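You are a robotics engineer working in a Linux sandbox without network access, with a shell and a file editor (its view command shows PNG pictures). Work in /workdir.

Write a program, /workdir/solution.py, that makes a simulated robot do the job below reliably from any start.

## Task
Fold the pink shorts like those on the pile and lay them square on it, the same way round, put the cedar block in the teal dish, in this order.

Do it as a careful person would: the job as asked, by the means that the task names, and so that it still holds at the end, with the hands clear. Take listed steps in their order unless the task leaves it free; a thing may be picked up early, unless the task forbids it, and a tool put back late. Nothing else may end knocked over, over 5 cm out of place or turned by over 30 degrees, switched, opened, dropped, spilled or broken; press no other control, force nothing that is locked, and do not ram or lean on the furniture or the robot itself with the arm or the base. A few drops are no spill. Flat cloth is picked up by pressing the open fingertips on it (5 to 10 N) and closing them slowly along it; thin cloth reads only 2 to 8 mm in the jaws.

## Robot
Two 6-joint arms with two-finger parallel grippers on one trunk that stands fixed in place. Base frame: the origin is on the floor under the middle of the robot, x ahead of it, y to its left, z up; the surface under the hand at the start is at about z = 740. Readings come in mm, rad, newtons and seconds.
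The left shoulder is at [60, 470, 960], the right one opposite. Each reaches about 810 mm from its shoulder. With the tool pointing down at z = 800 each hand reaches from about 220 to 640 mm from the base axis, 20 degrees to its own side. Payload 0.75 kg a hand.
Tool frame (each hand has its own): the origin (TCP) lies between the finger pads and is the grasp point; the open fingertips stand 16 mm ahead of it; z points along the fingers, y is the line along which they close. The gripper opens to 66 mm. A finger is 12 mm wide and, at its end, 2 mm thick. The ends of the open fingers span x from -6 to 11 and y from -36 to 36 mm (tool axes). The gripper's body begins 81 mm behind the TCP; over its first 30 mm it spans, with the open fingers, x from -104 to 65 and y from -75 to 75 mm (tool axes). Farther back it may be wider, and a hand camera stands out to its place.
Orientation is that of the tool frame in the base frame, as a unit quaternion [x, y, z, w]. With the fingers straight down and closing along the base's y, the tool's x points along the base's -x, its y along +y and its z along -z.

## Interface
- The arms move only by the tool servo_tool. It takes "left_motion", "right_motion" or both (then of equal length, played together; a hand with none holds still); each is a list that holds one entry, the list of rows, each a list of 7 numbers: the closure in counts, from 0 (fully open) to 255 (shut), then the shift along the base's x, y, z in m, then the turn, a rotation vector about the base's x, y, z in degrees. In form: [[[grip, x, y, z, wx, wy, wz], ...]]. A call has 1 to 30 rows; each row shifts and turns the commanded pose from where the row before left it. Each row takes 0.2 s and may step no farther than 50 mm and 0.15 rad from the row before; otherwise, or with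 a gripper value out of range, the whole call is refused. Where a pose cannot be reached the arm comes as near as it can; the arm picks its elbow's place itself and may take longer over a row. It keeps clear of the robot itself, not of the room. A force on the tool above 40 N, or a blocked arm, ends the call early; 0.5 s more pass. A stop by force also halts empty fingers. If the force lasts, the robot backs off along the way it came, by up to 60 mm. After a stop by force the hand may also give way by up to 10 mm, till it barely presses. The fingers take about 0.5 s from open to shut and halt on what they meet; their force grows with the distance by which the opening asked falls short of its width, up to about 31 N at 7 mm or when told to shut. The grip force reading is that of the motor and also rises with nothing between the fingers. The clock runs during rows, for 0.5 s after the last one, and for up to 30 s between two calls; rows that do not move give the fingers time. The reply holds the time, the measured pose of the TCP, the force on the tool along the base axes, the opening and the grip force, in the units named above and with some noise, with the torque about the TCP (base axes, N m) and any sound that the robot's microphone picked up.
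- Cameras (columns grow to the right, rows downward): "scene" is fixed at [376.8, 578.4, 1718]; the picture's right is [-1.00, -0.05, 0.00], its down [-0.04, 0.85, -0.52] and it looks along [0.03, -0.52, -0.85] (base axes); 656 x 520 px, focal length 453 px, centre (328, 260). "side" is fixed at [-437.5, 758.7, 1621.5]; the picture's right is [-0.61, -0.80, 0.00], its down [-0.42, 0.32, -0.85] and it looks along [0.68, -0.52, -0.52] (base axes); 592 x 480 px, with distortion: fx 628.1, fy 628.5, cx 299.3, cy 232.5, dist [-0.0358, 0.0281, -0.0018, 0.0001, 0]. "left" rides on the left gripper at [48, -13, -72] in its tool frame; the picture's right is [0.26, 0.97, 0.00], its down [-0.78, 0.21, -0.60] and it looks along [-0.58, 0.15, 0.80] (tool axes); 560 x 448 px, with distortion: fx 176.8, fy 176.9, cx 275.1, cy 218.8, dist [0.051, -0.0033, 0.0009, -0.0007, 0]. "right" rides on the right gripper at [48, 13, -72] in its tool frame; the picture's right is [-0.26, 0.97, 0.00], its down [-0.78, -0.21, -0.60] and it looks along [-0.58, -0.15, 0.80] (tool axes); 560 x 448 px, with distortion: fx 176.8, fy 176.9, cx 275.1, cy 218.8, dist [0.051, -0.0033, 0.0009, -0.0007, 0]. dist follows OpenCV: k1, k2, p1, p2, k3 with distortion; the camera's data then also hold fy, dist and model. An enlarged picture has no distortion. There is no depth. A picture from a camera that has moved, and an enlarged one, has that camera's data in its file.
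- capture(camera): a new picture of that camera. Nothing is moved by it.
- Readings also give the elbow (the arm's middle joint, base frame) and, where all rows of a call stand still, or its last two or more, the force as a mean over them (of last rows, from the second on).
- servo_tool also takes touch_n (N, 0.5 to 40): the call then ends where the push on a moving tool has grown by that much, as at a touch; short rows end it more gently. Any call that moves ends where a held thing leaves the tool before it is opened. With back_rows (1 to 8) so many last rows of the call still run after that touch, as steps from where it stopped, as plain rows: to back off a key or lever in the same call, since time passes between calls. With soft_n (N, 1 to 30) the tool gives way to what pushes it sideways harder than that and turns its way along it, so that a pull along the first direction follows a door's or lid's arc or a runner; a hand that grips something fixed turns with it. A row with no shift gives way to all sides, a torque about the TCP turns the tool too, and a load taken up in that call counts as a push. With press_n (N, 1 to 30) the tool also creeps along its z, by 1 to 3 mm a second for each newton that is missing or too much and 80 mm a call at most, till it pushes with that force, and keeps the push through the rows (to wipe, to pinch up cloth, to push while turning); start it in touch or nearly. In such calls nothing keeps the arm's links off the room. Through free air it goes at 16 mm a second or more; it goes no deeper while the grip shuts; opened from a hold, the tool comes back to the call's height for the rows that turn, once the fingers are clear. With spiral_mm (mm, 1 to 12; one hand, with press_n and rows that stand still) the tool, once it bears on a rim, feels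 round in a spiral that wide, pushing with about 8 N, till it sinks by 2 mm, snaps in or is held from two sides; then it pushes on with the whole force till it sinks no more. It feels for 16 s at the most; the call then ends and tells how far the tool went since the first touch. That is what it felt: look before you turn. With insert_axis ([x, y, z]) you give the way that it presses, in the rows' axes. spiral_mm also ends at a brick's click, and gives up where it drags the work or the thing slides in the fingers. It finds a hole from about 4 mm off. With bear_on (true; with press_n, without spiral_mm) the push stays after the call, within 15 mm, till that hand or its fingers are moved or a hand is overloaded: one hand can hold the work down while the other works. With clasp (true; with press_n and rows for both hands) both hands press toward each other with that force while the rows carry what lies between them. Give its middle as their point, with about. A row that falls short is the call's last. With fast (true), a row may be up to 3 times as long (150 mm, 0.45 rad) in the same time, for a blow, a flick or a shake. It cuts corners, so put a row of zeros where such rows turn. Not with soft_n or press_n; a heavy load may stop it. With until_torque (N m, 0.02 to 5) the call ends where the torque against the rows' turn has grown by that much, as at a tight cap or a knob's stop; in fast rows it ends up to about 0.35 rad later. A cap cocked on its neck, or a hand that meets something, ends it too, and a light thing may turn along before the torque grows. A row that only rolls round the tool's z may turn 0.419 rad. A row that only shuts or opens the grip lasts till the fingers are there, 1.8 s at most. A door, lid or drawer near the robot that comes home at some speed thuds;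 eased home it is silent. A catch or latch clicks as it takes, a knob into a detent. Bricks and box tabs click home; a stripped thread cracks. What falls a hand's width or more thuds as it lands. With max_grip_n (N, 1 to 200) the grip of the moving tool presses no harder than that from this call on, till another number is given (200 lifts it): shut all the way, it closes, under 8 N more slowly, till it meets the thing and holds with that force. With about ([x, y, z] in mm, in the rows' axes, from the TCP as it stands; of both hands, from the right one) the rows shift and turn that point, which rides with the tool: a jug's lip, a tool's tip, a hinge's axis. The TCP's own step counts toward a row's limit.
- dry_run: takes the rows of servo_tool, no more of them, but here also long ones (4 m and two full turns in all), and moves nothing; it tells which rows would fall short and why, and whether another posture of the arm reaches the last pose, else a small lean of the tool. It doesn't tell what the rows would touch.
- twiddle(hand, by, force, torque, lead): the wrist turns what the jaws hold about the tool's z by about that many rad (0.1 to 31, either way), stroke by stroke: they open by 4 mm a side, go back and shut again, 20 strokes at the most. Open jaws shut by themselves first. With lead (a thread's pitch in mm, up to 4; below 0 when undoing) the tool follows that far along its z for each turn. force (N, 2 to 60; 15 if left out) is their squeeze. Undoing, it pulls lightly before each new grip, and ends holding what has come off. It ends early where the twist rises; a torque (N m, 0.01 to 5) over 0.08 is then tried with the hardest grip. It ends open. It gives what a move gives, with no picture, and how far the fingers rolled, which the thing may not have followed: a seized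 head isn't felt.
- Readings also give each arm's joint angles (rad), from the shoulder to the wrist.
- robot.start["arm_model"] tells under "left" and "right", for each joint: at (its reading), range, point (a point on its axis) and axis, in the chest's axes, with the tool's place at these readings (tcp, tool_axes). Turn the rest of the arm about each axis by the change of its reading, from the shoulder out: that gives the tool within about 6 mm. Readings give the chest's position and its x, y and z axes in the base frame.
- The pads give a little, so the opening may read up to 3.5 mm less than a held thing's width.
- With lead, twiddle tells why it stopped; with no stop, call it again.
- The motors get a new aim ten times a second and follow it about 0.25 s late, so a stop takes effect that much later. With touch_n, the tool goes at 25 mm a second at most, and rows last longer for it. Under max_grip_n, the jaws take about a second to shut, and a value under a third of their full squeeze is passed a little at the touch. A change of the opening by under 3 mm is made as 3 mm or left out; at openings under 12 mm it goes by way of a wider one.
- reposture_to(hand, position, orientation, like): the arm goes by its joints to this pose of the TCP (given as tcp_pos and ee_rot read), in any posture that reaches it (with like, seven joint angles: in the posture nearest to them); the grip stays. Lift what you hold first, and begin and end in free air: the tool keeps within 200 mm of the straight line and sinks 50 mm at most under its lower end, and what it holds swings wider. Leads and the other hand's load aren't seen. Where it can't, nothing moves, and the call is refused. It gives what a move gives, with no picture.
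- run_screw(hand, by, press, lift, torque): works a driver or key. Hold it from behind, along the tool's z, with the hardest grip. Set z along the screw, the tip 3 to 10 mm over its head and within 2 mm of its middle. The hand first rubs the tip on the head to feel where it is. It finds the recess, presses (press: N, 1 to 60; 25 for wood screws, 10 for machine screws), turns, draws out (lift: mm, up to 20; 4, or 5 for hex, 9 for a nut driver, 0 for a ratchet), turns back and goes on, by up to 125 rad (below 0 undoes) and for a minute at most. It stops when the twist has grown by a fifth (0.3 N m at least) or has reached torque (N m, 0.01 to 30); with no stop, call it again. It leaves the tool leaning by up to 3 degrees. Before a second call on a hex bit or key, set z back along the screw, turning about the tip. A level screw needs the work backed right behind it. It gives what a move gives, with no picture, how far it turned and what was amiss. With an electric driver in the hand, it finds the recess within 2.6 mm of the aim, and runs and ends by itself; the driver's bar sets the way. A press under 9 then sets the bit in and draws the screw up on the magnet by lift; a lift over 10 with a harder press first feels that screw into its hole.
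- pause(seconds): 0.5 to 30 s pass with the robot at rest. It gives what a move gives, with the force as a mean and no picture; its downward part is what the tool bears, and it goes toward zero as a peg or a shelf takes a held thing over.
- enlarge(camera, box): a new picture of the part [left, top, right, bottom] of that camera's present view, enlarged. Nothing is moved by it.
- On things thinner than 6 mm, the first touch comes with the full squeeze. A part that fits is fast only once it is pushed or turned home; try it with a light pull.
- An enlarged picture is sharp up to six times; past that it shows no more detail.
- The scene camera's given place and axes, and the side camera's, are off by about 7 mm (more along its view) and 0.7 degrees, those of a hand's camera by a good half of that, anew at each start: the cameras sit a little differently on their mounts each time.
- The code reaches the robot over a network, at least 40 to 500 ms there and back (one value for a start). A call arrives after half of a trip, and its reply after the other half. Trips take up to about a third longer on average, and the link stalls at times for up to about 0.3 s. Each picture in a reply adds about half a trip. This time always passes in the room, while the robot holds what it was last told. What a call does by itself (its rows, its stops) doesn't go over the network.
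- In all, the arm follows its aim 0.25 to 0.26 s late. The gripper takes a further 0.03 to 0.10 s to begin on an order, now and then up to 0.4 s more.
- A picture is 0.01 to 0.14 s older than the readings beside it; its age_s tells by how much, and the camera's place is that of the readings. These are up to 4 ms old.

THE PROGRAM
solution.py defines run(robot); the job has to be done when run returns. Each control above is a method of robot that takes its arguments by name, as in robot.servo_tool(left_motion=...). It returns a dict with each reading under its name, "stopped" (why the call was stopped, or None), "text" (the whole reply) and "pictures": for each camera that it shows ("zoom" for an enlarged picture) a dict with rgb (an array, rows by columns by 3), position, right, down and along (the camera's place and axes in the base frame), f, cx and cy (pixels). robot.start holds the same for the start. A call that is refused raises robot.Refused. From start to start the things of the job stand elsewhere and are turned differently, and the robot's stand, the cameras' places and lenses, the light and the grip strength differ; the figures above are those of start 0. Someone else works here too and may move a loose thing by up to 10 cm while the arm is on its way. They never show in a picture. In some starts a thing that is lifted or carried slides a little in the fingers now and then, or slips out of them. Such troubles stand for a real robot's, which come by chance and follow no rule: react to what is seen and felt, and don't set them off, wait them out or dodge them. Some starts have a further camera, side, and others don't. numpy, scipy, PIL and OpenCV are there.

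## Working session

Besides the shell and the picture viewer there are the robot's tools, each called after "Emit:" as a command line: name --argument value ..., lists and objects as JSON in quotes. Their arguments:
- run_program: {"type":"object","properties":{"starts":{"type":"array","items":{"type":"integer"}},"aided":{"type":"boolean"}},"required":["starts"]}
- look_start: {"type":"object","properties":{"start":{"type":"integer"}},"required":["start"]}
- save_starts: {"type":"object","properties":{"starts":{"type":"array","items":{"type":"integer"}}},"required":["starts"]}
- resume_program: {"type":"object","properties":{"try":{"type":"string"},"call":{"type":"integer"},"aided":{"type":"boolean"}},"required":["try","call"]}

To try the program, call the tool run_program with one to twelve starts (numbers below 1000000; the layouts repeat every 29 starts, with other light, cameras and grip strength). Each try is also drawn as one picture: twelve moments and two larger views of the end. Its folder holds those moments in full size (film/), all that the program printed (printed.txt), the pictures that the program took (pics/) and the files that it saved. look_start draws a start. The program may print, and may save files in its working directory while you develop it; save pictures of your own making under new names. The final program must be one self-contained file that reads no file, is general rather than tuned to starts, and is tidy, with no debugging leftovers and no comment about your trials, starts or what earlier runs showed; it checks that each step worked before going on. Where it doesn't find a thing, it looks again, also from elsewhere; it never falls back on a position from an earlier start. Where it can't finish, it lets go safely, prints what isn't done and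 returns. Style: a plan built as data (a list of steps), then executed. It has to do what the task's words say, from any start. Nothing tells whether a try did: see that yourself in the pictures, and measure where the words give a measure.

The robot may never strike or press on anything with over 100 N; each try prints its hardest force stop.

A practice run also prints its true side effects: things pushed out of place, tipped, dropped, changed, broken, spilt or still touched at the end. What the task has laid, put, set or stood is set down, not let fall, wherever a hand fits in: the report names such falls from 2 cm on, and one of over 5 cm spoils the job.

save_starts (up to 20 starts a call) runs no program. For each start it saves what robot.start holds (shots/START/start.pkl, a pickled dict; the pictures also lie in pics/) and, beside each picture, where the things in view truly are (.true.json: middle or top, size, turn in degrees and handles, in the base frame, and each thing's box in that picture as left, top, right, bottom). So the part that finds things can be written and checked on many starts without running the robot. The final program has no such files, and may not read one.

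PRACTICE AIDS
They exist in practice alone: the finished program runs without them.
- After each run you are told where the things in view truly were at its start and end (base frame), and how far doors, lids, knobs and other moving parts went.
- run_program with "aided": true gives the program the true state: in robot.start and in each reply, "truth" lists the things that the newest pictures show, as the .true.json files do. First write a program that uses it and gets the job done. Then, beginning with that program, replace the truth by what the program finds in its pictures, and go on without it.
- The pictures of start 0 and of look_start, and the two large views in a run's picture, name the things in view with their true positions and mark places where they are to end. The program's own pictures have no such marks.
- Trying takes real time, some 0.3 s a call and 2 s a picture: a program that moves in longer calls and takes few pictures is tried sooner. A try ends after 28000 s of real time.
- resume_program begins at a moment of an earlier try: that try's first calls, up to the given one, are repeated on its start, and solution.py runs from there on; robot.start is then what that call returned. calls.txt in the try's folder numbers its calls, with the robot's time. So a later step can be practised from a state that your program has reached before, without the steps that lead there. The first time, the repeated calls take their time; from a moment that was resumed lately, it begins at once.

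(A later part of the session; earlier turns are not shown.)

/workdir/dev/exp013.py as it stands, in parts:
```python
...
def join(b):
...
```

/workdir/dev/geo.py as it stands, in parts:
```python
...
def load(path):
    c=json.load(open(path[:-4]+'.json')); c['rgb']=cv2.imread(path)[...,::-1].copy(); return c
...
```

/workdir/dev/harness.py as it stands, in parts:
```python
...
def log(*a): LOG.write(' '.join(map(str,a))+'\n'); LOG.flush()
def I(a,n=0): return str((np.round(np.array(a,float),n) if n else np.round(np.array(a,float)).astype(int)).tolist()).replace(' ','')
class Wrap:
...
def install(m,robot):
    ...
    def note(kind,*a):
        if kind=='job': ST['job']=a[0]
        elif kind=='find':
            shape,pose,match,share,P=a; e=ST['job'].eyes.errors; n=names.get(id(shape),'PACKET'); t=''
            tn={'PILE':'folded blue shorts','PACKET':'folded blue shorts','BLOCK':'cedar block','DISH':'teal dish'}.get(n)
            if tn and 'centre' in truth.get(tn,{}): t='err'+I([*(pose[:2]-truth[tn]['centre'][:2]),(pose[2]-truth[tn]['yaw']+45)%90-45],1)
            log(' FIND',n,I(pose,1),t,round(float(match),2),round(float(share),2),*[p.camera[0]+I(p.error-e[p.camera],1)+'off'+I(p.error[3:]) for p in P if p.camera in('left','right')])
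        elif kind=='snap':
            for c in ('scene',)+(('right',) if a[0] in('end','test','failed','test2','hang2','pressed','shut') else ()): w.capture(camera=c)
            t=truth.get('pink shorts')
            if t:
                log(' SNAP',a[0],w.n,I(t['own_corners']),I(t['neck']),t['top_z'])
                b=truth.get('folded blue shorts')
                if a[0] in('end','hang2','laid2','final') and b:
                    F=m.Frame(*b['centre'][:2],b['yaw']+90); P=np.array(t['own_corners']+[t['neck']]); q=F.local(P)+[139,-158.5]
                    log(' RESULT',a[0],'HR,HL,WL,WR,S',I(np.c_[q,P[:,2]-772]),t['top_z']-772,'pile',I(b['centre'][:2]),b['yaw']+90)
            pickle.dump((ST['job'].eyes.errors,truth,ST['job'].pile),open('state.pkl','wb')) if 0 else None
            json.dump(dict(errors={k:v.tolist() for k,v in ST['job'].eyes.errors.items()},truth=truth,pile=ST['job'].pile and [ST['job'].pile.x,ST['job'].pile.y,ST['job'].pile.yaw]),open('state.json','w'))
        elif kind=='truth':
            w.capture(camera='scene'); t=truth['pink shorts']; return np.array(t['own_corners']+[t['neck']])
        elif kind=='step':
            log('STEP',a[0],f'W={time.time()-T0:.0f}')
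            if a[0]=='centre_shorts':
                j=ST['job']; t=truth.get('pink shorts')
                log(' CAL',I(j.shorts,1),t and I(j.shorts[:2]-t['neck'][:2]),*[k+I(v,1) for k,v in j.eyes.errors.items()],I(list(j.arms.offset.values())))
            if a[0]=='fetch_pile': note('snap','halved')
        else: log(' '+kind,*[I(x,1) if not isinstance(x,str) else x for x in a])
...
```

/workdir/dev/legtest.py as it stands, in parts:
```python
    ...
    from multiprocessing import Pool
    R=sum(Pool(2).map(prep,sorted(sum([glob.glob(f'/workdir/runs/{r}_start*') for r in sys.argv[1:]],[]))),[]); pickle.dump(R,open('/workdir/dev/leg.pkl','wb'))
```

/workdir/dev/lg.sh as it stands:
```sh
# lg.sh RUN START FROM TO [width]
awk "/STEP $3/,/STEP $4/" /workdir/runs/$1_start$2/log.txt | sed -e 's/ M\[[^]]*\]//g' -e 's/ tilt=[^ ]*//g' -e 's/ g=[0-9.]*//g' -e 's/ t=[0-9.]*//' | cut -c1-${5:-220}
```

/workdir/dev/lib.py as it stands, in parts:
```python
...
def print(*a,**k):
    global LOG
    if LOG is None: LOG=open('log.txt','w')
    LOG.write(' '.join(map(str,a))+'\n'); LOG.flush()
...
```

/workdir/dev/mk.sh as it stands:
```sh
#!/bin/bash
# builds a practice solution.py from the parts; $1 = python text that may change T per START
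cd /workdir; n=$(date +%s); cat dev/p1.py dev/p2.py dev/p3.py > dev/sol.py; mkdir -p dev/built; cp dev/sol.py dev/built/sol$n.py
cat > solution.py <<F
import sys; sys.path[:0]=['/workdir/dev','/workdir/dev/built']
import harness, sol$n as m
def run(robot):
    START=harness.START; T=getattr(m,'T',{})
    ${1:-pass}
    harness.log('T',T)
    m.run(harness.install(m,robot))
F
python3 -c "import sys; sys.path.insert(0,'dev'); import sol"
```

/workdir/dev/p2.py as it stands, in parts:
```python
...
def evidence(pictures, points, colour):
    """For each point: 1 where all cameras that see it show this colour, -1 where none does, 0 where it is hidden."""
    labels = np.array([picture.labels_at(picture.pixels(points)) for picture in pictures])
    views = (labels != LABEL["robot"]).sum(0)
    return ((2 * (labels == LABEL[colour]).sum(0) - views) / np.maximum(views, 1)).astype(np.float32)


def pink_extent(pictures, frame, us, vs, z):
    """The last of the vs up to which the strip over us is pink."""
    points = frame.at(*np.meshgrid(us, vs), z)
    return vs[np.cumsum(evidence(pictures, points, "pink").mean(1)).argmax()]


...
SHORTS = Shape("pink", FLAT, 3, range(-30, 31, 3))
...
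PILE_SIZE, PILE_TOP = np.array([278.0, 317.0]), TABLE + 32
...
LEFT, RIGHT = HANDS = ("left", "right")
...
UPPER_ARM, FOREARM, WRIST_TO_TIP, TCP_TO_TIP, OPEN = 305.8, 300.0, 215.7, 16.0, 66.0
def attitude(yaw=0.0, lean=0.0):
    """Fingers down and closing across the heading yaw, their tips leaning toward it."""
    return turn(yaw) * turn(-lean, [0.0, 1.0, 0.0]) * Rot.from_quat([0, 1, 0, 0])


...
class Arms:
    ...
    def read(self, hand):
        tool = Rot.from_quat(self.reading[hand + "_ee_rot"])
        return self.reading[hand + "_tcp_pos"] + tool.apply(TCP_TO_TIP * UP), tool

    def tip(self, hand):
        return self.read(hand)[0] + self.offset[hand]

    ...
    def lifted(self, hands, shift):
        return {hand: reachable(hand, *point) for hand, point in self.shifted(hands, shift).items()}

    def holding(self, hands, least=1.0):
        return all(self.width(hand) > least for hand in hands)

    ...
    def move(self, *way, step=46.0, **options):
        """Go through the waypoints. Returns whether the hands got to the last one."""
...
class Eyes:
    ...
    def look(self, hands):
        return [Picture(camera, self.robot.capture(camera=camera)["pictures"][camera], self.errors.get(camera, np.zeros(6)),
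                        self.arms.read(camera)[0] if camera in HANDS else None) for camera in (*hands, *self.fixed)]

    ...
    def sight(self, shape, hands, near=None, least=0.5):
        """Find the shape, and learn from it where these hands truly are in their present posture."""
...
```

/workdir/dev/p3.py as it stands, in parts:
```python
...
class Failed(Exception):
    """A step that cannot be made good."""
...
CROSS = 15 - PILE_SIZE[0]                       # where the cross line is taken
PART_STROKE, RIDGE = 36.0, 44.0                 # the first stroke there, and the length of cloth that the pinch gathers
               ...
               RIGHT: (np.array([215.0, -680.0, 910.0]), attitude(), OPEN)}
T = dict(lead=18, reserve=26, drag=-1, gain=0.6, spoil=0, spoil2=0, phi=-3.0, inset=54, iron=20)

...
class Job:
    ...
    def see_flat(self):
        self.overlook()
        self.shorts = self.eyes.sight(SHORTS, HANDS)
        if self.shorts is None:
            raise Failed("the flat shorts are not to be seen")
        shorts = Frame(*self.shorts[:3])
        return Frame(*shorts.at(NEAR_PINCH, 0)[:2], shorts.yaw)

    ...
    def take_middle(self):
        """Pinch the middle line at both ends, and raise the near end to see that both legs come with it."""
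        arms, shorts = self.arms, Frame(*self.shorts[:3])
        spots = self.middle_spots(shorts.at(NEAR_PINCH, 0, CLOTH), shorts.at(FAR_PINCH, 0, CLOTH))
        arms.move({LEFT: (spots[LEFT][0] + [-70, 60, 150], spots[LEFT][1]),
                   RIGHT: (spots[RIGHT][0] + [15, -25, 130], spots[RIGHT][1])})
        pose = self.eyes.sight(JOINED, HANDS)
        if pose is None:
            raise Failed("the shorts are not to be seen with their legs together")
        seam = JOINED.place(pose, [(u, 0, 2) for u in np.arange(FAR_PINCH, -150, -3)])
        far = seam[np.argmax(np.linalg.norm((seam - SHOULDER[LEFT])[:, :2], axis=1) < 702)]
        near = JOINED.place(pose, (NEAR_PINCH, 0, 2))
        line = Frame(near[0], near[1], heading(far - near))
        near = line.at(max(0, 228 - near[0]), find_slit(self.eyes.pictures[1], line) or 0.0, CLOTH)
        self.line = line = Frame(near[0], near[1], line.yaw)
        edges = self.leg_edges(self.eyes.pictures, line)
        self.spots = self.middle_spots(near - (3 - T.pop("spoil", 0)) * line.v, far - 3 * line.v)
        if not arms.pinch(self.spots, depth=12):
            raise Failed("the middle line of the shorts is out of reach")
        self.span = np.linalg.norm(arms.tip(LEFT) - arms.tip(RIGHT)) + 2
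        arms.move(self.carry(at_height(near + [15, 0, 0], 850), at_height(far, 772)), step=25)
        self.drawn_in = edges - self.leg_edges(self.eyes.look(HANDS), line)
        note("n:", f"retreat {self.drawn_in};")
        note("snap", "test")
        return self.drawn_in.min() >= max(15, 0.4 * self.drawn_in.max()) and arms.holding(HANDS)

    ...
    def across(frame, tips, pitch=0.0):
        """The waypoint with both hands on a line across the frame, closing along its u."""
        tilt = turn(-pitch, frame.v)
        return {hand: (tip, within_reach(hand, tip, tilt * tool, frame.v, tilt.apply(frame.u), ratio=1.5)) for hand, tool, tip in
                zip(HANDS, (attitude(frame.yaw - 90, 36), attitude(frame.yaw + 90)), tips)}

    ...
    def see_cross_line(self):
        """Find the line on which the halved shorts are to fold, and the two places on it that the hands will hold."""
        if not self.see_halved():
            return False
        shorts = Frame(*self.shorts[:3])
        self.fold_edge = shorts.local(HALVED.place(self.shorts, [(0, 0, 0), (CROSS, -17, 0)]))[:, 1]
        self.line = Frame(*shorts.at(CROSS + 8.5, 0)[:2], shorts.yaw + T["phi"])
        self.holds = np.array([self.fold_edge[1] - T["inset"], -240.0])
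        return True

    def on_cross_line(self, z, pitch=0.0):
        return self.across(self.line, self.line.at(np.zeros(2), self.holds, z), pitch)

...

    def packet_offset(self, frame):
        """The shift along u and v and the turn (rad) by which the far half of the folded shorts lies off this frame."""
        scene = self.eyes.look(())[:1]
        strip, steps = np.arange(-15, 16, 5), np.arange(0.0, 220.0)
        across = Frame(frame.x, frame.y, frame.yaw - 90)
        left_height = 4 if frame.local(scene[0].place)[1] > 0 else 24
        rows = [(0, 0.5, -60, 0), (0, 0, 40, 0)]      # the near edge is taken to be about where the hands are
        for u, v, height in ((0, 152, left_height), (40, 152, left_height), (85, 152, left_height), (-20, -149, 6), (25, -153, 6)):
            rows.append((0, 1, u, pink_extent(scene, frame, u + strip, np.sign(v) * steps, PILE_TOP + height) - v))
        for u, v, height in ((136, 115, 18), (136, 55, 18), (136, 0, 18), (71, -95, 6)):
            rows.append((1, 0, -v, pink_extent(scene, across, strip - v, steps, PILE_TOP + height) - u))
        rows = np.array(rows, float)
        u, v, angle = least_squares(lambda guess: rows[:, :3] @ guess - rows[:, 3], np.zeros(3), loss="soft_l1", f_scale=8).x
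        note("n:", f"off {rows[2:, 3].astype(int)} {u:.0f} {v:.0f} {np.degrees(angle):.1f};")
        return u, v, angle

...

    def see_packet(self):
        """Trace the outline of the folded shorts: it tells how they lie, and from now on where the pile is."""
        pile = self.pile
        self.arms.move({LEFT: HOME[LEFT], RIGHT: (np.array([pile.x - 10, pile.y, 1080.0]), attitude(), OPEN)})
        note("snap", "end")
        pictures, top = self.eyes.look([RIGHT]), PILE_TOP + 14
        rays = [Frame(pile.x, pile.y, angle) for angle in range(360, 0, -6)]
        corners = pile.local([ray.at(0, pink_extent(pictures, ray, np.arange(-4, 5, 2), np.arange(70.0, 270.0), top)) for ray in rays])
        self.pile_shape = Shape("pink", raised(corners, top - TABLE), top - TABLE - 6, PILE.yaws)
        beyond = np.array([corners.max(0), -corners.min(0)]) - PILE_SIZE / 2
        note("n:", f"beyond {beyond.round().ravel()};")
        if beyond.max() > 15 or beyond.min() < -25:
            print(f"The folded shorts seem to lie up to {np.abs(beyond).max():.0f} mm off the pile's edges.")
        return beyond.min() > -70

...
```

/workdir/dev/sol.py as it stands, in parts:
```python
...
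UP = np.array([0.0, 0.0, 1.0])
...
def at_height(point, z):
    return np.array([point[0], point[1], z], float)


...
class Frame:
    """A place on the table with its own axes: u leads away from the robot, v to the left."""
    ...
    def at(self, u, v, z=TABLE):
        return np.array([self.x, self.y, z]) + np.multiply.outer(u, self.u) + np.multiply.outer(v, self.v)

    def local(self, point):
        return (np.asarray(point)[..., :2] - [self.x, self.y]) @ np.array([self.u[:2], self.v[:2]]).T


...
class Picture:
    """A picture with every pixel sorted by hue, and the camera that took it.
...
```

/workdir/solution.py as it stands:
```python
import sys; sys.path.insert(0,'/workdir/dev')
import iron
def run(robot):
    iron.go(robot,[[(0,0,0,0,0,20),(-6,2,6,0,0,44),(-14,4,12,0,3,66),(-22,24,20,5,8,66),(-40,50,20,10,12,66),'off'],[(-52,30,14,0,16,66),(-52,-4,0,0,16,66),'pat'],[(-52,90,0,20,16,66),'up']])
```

View /workdir/dev/v.png

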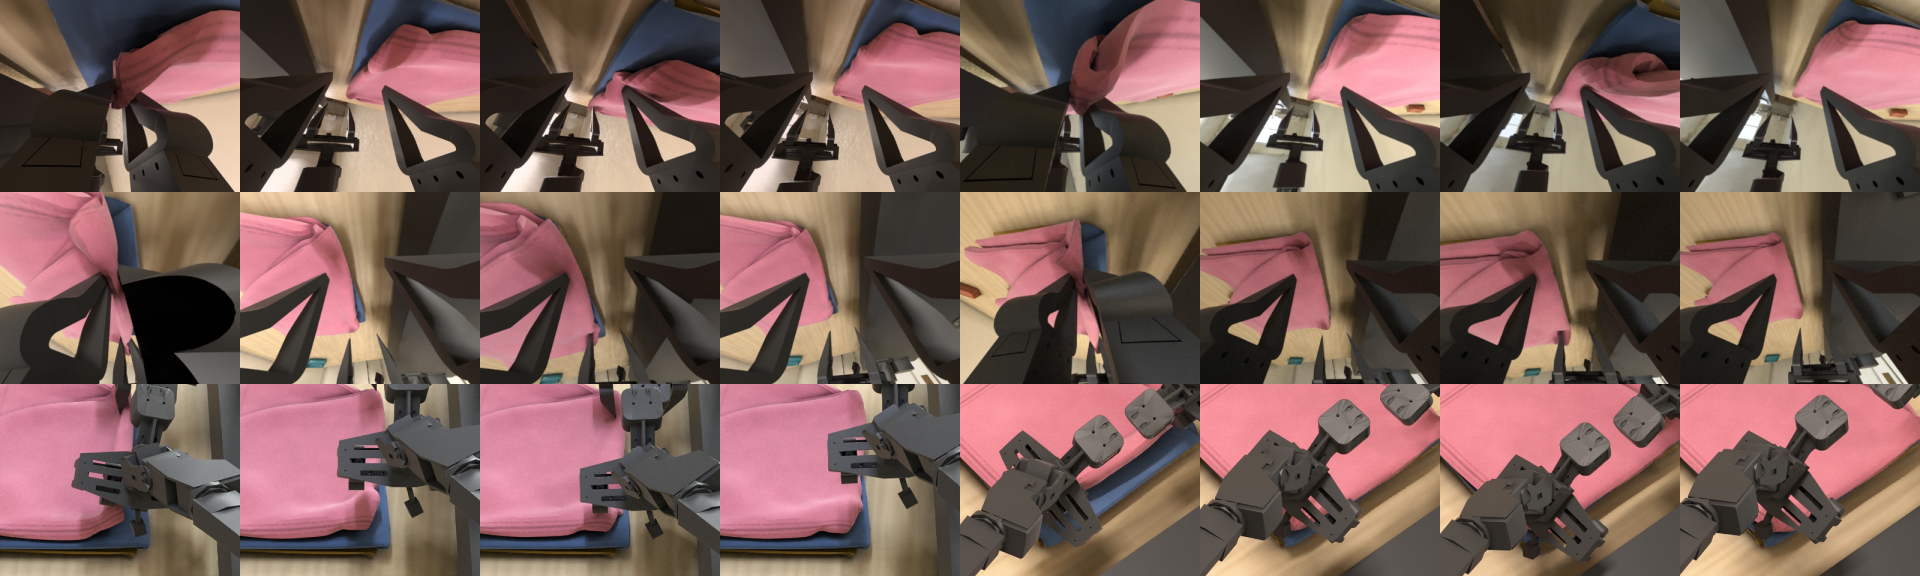

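```bash
cd /workdir; cat dev/mv.py; python3 -c "
import json; t=json.load(open('runs/027_start96/state.json'))['truth']; print(t['pink shorts']); print(t['folded blue shorts'])"; bash dev/lg.sh 027 96 fetch_pile see_packet 190 | grep -v "push:\|press:\|see_pile:" | sed -e 's/ a\[[^]]*\]//g'
```

```text
import sys,glob,cv2,json,numpy as np
sys.path.insert(0,'/workdir/dev')
from geo import *
import sol
# usage: mv.py view cols width run tags [starts]   view: scene/side/left/right (raw), top (scene from above), htop (right cam from above), ltop
view,cols,W,run,tags=sys.argv[1],int(sys.argv[2]),int(sys.argv[3]),sys.argv[4],sys.argv[5].split(','); ims=[]
ds=sorted(glob.glob(f'/workdir/runs/{run}_start*'),key=lambda f:int(f.split('start')[1]))
cam={'top':'scene','half':'scene','pack':'right','spack':'scene','ltop':'left','rtop':'right'}.get(view,view)
for d in ds:
    s=d.split('start')[1]
    if len(sys.argv)>6 and s not in sys.argv[6:]: continue
    L=open(d+'/log.txt').read().split('\n'); st=json.load(open(d+'/state.json')); caps=[int(l.split()[0]) for l in open(d+'/calls.txt') if 'capture' in l or 'enlarge' in l]; al=[f for f in sorted(glob.glob(f'{d}/pics/*.png')) if '/000_' not in f]; fs=[(n,f) for n,f in zip(caps,al) if f.endswith(cam+'.png')]
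    for tag in tags:
        n=int(tag) if tag.isdigit() else next((int(l.split()[2]) for l in L[::-1] if l.startswith(f' SNAP {tag} ')),None)
        if n is None: continue
        f=[f for k,f in fs if k<=n][-1]; p=load(f); im=p['rgb']; P=sol.Picture(cam,p,st['errors'][cam])
        def rect(F,u,v,z,s):
            U,V=np.meshgrid(np.arange(*u,-s),np.arange(*v,-s),indexing='ij'); uv=P.pixels(F.at(U,V,z)).astype(np.float32)
            return cv2.remap(p['rgb'],uv[...,0],uv[...,1],cv2.INTER_CUBIC)
        if view in('top','ltop','rtop'): im=grid(rect(sol.Frame(0,0,0),(800,120),(480,-560),746,1.5),(120,800),(-560,480),1.5)
        elif view=='half': im=grid(rect(sol.Frame(0,0,0),(740,140),(300,-180),748,1),(140,740),(-180,300),1)
        elif view in('pack','spack'):
            t=[l for l in L if l.startswith(f' RESULT {tag} ')][-1].split(); im=rect(sol.Frame(*json.loads(t[-2]),float(t[-1])),(200,-200),(220,-220),783,.8); cv2.rectangle(im,(77,76),(473,424),(0,255,0),1)
        elif cam in('scene','side'):
            uv=project(p,np.array([[x,y,z] for x in(170,720) for y in(-480,330) for z in(740,950)]))
            lo=np.maximum(np.nanmin(uv,0),0).astype(int); hi=np.minimum(np.nanmax(uv,0),im.shape[1::-1]).astype(int); im=im[lo[1]:hi[1],lo[0]:hi[0]]
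        H=int(W*(0.8 if view in('scene','side','left','right') else im.shape[0]/im.shape[1])); k=min(W/im.shape[1],H/im.shape[0])
        im=cv2.resize(im,None,fx=k,fy=k,interpolation=cv2.INTER_AREA if k<1 else cv2.INTER_CUBIC); o=np.zeros((H,W,3),np.uint8); o[:im.shape[0],:im.shape[1]]=im[:H,:W]
        cv2.putText(o,f'{s} {tag}',(4,H-6),0,0.55,(0,255,0),2); ims.append(o)
while len(ims)%cols: ims.append(ims[0]*0)
cv2.imwrite('/workdir/dev/v.png',np.vstack([np.hstack(ims[i:i+cols]) for i in range(0,len(ims),cols)])[...,::-1])
{'name': 'pink shorts', 'centre': [353.0, -492.0, 782.0], 'corners': [[452.0, -325.0, 785.0], [240.0, -363.0, 788.0], [259.0, -638.0, 790.0], [445.0, -657.0, 751.0]], 'top_z': 805.0, 'own_corners': [[421.0, -643.0, 742.0], [445.0, -657.0, 751.0], [486.0, -502.0, 767.0], [492.0, -519.0, 793.0]], 'lies_open': 0.3, 'neck': [452.0, -325.0, 785.0]}
{'name': 'folded blue shorts', 'centre': [347.0, -501.0, 764.0], 'size': [317.0, 278.0, 16.0], 'yaw': -85.0, 'tilt': 0, 'foot_top_z': [756.0, 772.0]}
STEP fetch_pile W=413
 SNAP halved 57 [[202,-61,755],[198,-53,741],[600,101,742],[674,34,750]] [672,230,751] 771.0
 FIND PILE [334.2,-488.0,6.6] err[-0.8,8.0,0.6] 0.78 0.73 r[0.2,-0.6,0.4,1.5,0.2,0.9]off[2,-6,0]
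 goal [406.2,-219.7,9.4]
 n: shove [ 334.2 -488.     6.6] way [ 36.  134.1   1.4] u -59;
 FIND PILE [350.0,-335.2,12.9] err[-0.0,3.8,-0.1] 0.88 0.97 r[1.5,-0.3,0.0,-0.4,3.3,1.1]off[0,-3,0]
 n: shove [ 350.  -335.2   12.9] way [ 56.2 115.5  -3.5] u -83;
 FIND PILE [348.5,-210.0,16.1] err[-0.5,2.0,0.1] 0.9 0.94 r[-0.1,-0.3,-0.2,0.1,-0.1,0.5]off[0,-6,-1]
STEP see_cross_line W=490
80 see_halved:684 l[216,597,919] e[1,-3,9] F[0,0,6] w=65.8 r[213,-671,911] e[-2,9,1] F[-4,5,-2] w=66.0 
 FIND HALVED [682.1,242.7,-1.0,-3.2,-10.8,-10.7]  0.88 0.94
83 see_halved:687 l[339,420,1022] e[-1,0,2] F[-8,2,-5] w=65.8 r[337,-417,1020] e[-3,3,0] F[-7,-1,-5] w=66.0 
STEP measure_pile W=500
84 measure_pile:784 l[295,-21,927] e[-1,6,-3] F[-5,10,1] w=65.8 r[361,-269,929] e[-4,-2,-1] F[-8,-6,0] w=66.0 
 FIND PILE [347.2,-211.5,15.5] err[-1.8,0.5,-0.5] 0.86 0.98 l[0.4,-0.2,0.5,-0.8,2.0,8.7]off[-1,6,13] r[0.8,-0.2,-1.2,-2.8,2.8,1.0]off[-3,-3,0]
STEP take_across W=511
 SNAP pressed 93 [[208,-62,755],[204,-55,741],[600,102,742],[674,34,751]] [672,230,751] 771.0
94 pinch:442 l[426,166,743] e[-1,-1,10] F[-7,4,11] w=36.3 r[415,15,745] e[1,3,12] F[-8,-11,14] w=36.8 
95 pinch:443 l[424,168,766] e[-3,1,-7] F[10,-4,-8] w=35.4 r[408,5,749] e[-6,-6,-24] F[2,3,-8] w=35.9 
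96 pinch:444 l[423,169,765] e[-4,2,-8] F[12,-6,-8] w=66.0 r[409,6,752] e[-6,-6,-21] F[10,13,-6] w=65.8 
97 pinch:445 l[426,167,743] e[-1,0,10] F[-9,6,15] w=66.0 r[416,14,745] e[1,2,12] F[-2,-3,14] w=66.0 
98 pinch:446 l[431,165,744] e[4,-2,11] F[-5,2,10] w=7.8 r[415,16,745] e[0,5,12] F[1,2,13] w=9.4 
 SNAP shut 100 [[243,-57,760],[239,-55,741],[594,109,742],[646,35,753]] [646,231,754] 785.0
101 take_across:812 l[421,167,777] e[-1,3,-8] F[11,-6,-8] w=7.6 r[406,15,765] e[-5,-3,-20] F[10,16,-6] w=9.0 
 SNAP test2 103 [[241,-57,758],[237,-54,741],[585,115,742],[635,47,752]] [628,242,754] 817.0
STEP lay_on_pile W=736
104 lay_on_pile:856 l[422,166,1032] e[0,1,-14] F[2,-1,-10] w=7.6 r[412,23,1022] e[1,5,-24] F[1,0,-8] w=9.0 
105 lay_on_pile:858 l[465,-97,1015] e[1,0,-2] F[3,-2,4] w=7.6 r[518,-231,1016] e[-2,3,-1] F[-2,-1,2] w=7.1 
 SNAP hang2 107 [[518,-303,828],[562,-306,823],[478,-178,796],[553,-180,796]] [473,-24,807] 1039.0
 RESULT hang2 HR,HL,WL,WR,S [[277,-289,56],[319,-303,51],[271,-158,24],[343,-179,24],[306,-8,35]] 267.0 pile [351,-213] 15.0
108 lay_on_pile:862 l[256,-151,795] e[10,6,1] F[-1,10,5] w=8.1 r[305,-290,801] e[3,4,7] F[3,0,3] w=7.1 
 n: off [-16 -27  13  13 153   4  11  24 -71] 5 8 -1.5;
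111 lay_on_pile:870 l[251,-158,794] e[10,7,0] F[-3,18,3] w=8.1 r[300,-298,796] e[-1,3,2] F[6,7,-3] w=7.1 
 n: off [-46  -2  11   2   6  -4   4  18 -71] -1 1 -0.3;
 n: pulled [25.  3.] [13.  3.] aside -6;
 SNAP laid2 114 [[458,-330,747],[477,-342,756],[485,-180,768],[498,-195,790]] [423,-14,785] 830.0
 RESULT laid2 HR,HL,WL,WR,S [[213,-298,-25],[229,-315,-16],[278,-161,-4],[287,-178,18],[261,16,13]] 58.0 pile [350,-214] 15.0
115 lay_on_pile:874 l[252,-158,794] e[-1,4,0] F[-4,17,6] w=7.8 r[300,-298,796] e[-1,3,2] F[6,6,-2] w=7.1 
116 lay_on_pile:875 l[251,-159,793] e[-2,4,-1] F[-3,8,4] w=26.0 r[300,-299,796] e[-1,2,2] F[3,3,-2] w=26.0 
117 lay_on_pile:876 l[206,-166,794] e[10,12,-22] F[1,0,-7] w=25.5 r[241,-318,799] e[-3,-1,3] F[-6,-6,1] w=26.0 !! left hand out of reach, approached as far as 
118 lay_on_pile:877 l[201,-122,877] e[5,1,-14] F[4,-16,-4] w=26.0 r[240,-317,894] e[-4,0,-2] F[-1,0,-7] w=26.0 
STEP see_packet W=969
```

```bash
cd /workdir; python3 - <<'E'
p=open('dev/p3.py').read()
def rep(a,b):
    global p
    assert p.count(a)==1,(p.count(a),a); p=p.replace(a,b)
i=p.index('    def packet_offset'); j=p.index('    def see_packet')
p=p[:i]+'''    def packet_offset(self, sides, near_edge):
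        """The shift along u and v and the turn (rad) by which the folded shorts lie off the pile.

        Their near edge is hidden; near_edge tells how far it lies off at the places sides, where the hands hold it.
        """
        pile, scene = self.pile, self.eyes.look(())[:1]

        def edge(frame, u, v, height):
            strip, z = u + np.arange(-15, 16, 5), PILE_TOP + height
            end = pink_extent(scene, frame, strip, np.sign(v) * np.arange(220.0), z)
            return end - v if evidence(scene, frame.at(strip, end + 7 * np.sign(v), z), "pink").mean() < -0.5 else np.nan

        left_height = 4 if pile.local(scene[0].place)[1] > 0 else 24
        rows = [(0, 0.5, -60, 0)] + [(1, 0, -v, off) for v, off in zip(sides, near_edge)]
        rows += [(0, 1, u, edge(pile, u, 152, left_height)) for u in (0, 40, 85)]
        rows += [(0, 1, u, edge(pile, u, v, 6)) for u, v in ((-20, -149), (25, -153))]
        rows += [(1, 0, -v, edge(Frame(pile.x, pile.y, pile.yaw - 90), -v, T["far"], 18)) for v in (115, 60, 5)]
        note("n:", f"off {np.nan_to_num(np.array(rows)[1:, 3], nan=99).astype(int)}")
        rows = np.array([row for row in rows if np.isfinite(row[3])])
        return least_squares(lambda guess: rows[:, :3] @ guess - rows[:, 3], np.zeros(3), loss="soft_l1", f_scale=10).x

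    def lay_on_pile(self):
        """Lift till both ends hang, draw them over the pile from its far edge, let go, and pat the fold flat."""
        arms, pile = self.arms, self.pile
        sides = self.holds + (PILE_SIZE[1] - self.fold_edge.max()) / 2 + 2
        hang, last = 6 - CROSS - RIDGE, T["last"]
        pulled, aside = np.array([T["lead"], 0.0]) - 28, 0.0

        def over(ahead, height, pitch, left_higher=0.0, opening=0.0):
            tips = pile.at(last + ahead - PILE_SIZE[0] / 2 - pulled, sides + aside, PILE_TOP + height)
            return {hand: (*point, opening) for hand, point in self.across(pile, tips + np.outer([left_higher, 0], UP), pitch).items()}

        def way_left():
            return pile.local([arms.tip(hand) for hand in HANDS])[:, 0] + PILE_SIZE[0] / 2 - last

        arms.move(self.on_cross_line(800), self.on_cross_line(1090 - RIDGE, 25), step=35)
        arms.move(over(201, hang + 55, 45), over(226, hang + 20, 45), step=35)
        note("snap", "hang2")
        if not arms.holding(HANDS):
            raise Failed("the shorts slipped from the fingers")
        arms.move(over(221, hang - 20, 45), over(113, hang / 2, 36), over(20, 34, 15), over(0, 22, 10), step=30)
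        for _ in range(7):
            ahead, left, angle = self.packet_offset(sides, way_left())
            note("n:", f"o {ahead:.0f} {left:.0f} {np.degrees(angle):.1f};")
            lacks = np.clip(np.minimum(ahead - angle * sides, way_left() + 18), 0, 14)
            if lacks.max() < 3:
                break
            pulled = pulled + lacks
            aside = np.clip(aside - T["gain"] * (left - 105 * angle), -14, 14)
            arms.move(over(0, 22, 10), step=12)
        note("n:", f"pulled {pulled.round()} left {way_left().round()} aside {aside:.0f};")
        note("snap", "laid2")
        pulled = -way_left()
        arms.move(over(0, 22, 10), over(0, 22, 10, 0, 20), over(-14, 26, 7, 12, OPEN), over(-22, 46, 2, 20, OPEN),
                  over(-40, 70, -2, 20, OPEN), step=10)
        arms.move(over(-52, 52, -6, 14, OPEN), over(-52, 15, -6, 0, OPEN), step=20)
        arms.move({**arms.lifted([LEFT], [0, 20, 100]), **arms.lifted([RIGHT], 100 * UP)})
        return True

'''+p[j:]
rep("lead=18, reserve=26, drag=-1,","lead=16, last=46, far=131, cross=15,")
rep("shorts.at(CROSS + 8.5, 0)",'shorts.at(CROSS + T["cross"], 0)')
rep("RIGHT: (np.array([pile.x - 10, pile.y, 1080.0]), attitude(), OPEN)})\n        note(\"snap\", \"end\")","RIGHT: (np.array([pile.x - 45, pile.y + 10, 1100.0]), attitude(4, -3), OPEN)})\n        note(\"snap\", \"end\")")
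rep("at_height(near + [15, 0, 0], 850), at_height(far, 772)","at_height(near + [20, 0, 0], 895), at_height(far, 785)")
rep(">= max(15, 0.4 * self.drawn_in.max())",">= max(20, 0.35 * self.drawn_in.max())")
rep("self.shorts = self.eyes.sight(SHORTS, HANDS)","self.shorts = self.eyes.sight(SHORTS, HANDS, least=0.35)")
open('dev/p3.py','w').write(p)
h=open('dev/harness.py').read()
h=h.replace("t['top_z']-772,'pile',","t['top_z']-772,'C'+I(F.local(np.array(t['corners']))+[139,-158.5]),'pile',")
open('dev/harness.py','w').write(h)
h=open('dev/mv.py').read()
h=h.replace("P=sol.Picture(cam,p,st['errors'][cam])","P=sol.Picture(cam,p,st['errors'][cam],np.array(p['position'])+100.2*np.array(p['along'])-12.7*np.array(p['down']) if cam in sol.HANDS else None)")
open('dev/mv.py','w').write(h)
E
cat > dev/res.py <<'E'
"""res.py RUN: one line per start"""
import sys,glob,re,json,numpy as np
np.set_printoptions(suppress=True,linewidth=220); A=[]
J=lambda a:str(np.round(a).astype(int).tolist()).replace(' ','')
for d in sorted(sum([glob.glob(f'/workdir/runs/{r}_start*') for r in sys.argv[1:]],[]),key=lambda f:int(f.split('start')[1])):
    L=open(d+'/log.txt').read(); s=d.split('start')[1]+': '+' '.join(re.findall(r'retreat (\[[^]]*\])',L))
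    for tag in('end','final'):
        m=re.findall(rf'RESULT {tag} \S+ (\S+) (\S+) C(\S+) pile (\S+) (\S+)',L)
        if not m: continue
        R=np.array(json.loads(m[-1][0])); C=np.array(json.loads(m[-1][2])); P=np.vstack([R[:,:2],C]); near=C[np.argsort(C[:,0])[:2]]; near=near[np.argsort(-near[:,1])]
        out=[P[:,0].max()-278,P[:,1].max(),-P[:,0].min(),-P[:,1].min()-317]
        if tag=='end':
            w=np.array(re.search(r'left \[([^]]*)\] aside',L)[1].split(),float); A.append(np.r_[out,near[:,0],w,R[4,0],R[2:4,0].mean(),R[:2,0].max(),R[4,1],float(m[-1][1])])
            s+=f" out far,left,near,right {J(out)} S{J(R[4,:2])} W{J(R[2:4,0])} H{J(R[np.argmin(R[:2,1])])} near{J(near)} hands{J(w)} top {m[-1][1][:2]} seen "+re.search(r'beyond (\[[^]]*\])',L)[1].replace('. ',',').replace(' ','')+f" pile{m[-1][3]}{m[-1][4]} n{L.count('n: o ')}"; first=out
        elif np.abs(np.subtract(out,first)).max()>3: s+=' final'+J(out)
    s+=' loosen'*L.count('loosen:') [:0] if 0 else ''
    x=[l for l in L.split('\n') if '!!' in l and 'out of reach' not in l]
    print(s,'LOOSEN' if 'loosen:' in L else '',*[re.sub(r' t=.*!!','',l)[:90] for l in x],*re.findall('PRINT Stopped: ([^.]*)',L))
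A=np.array(A); print('far left near right | nearL nearR | handL handR | S W H Sv top'); print(A.mean(0).round(1)); print(A.std(0).round(1))
E
bash dev/mk.sh "T.update({21:dict(spoil=0),36:dict(spoil=22),10:dict(spoil=-20)}.get(START,{}))"; python3 dev/mock.py 0 1 3 7
```

```text
start 0 time 229
start 1 time 256
start 3 time 229
  reach take_middle 623 left -1 [635.0, 83.0, 728.0] [0.68, -0.14, -0.72]
  reach take_middle 623 left -1 [635.0, 83.0, 728.0] [0.68, -0.14, -0.72]
  reach take_middle 623 left -1 [635.0, 83.0, 728.0] [0.68, -0.14, -0.72]
  reach take_middle 623 left -1 [635.0, 83.0, 728.0] [0.68, -0.14, -0.72]
start 7 time 253
```

```bash
cd /workdir; python3 - <<'E'
p=open('dev/p3.py').read()
a='''        arms.move(over(0, 22, 10), over(0, 22, 10, 0, 20), over(-14, 26, 7, 12, OPEN), over(-22, 46, 2, 20, OPEN),
                  over(-40, 70, -2, 20, OPEN), step=10)
'''
assert a in p
p=p.replace(a,'''        arms.move(over(0, 22, 10), over(0, 22, 10, 0, 20))
        arms.move(over(-14, 26, 7, 12, OPEN), over(-22, 46, 2, 20, OPEN), over(-40, 70, -2, 20, OPEN), step=10)
''')
open('dev/p3.py','w').write(p)
E
bash dev/mk.sh "T.update({36:dict(spoil=22),10:dict(spoil=-20)}.get(START,{}))"; python3 dev/mock.py 0
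```

```text
start 0 time 229
```

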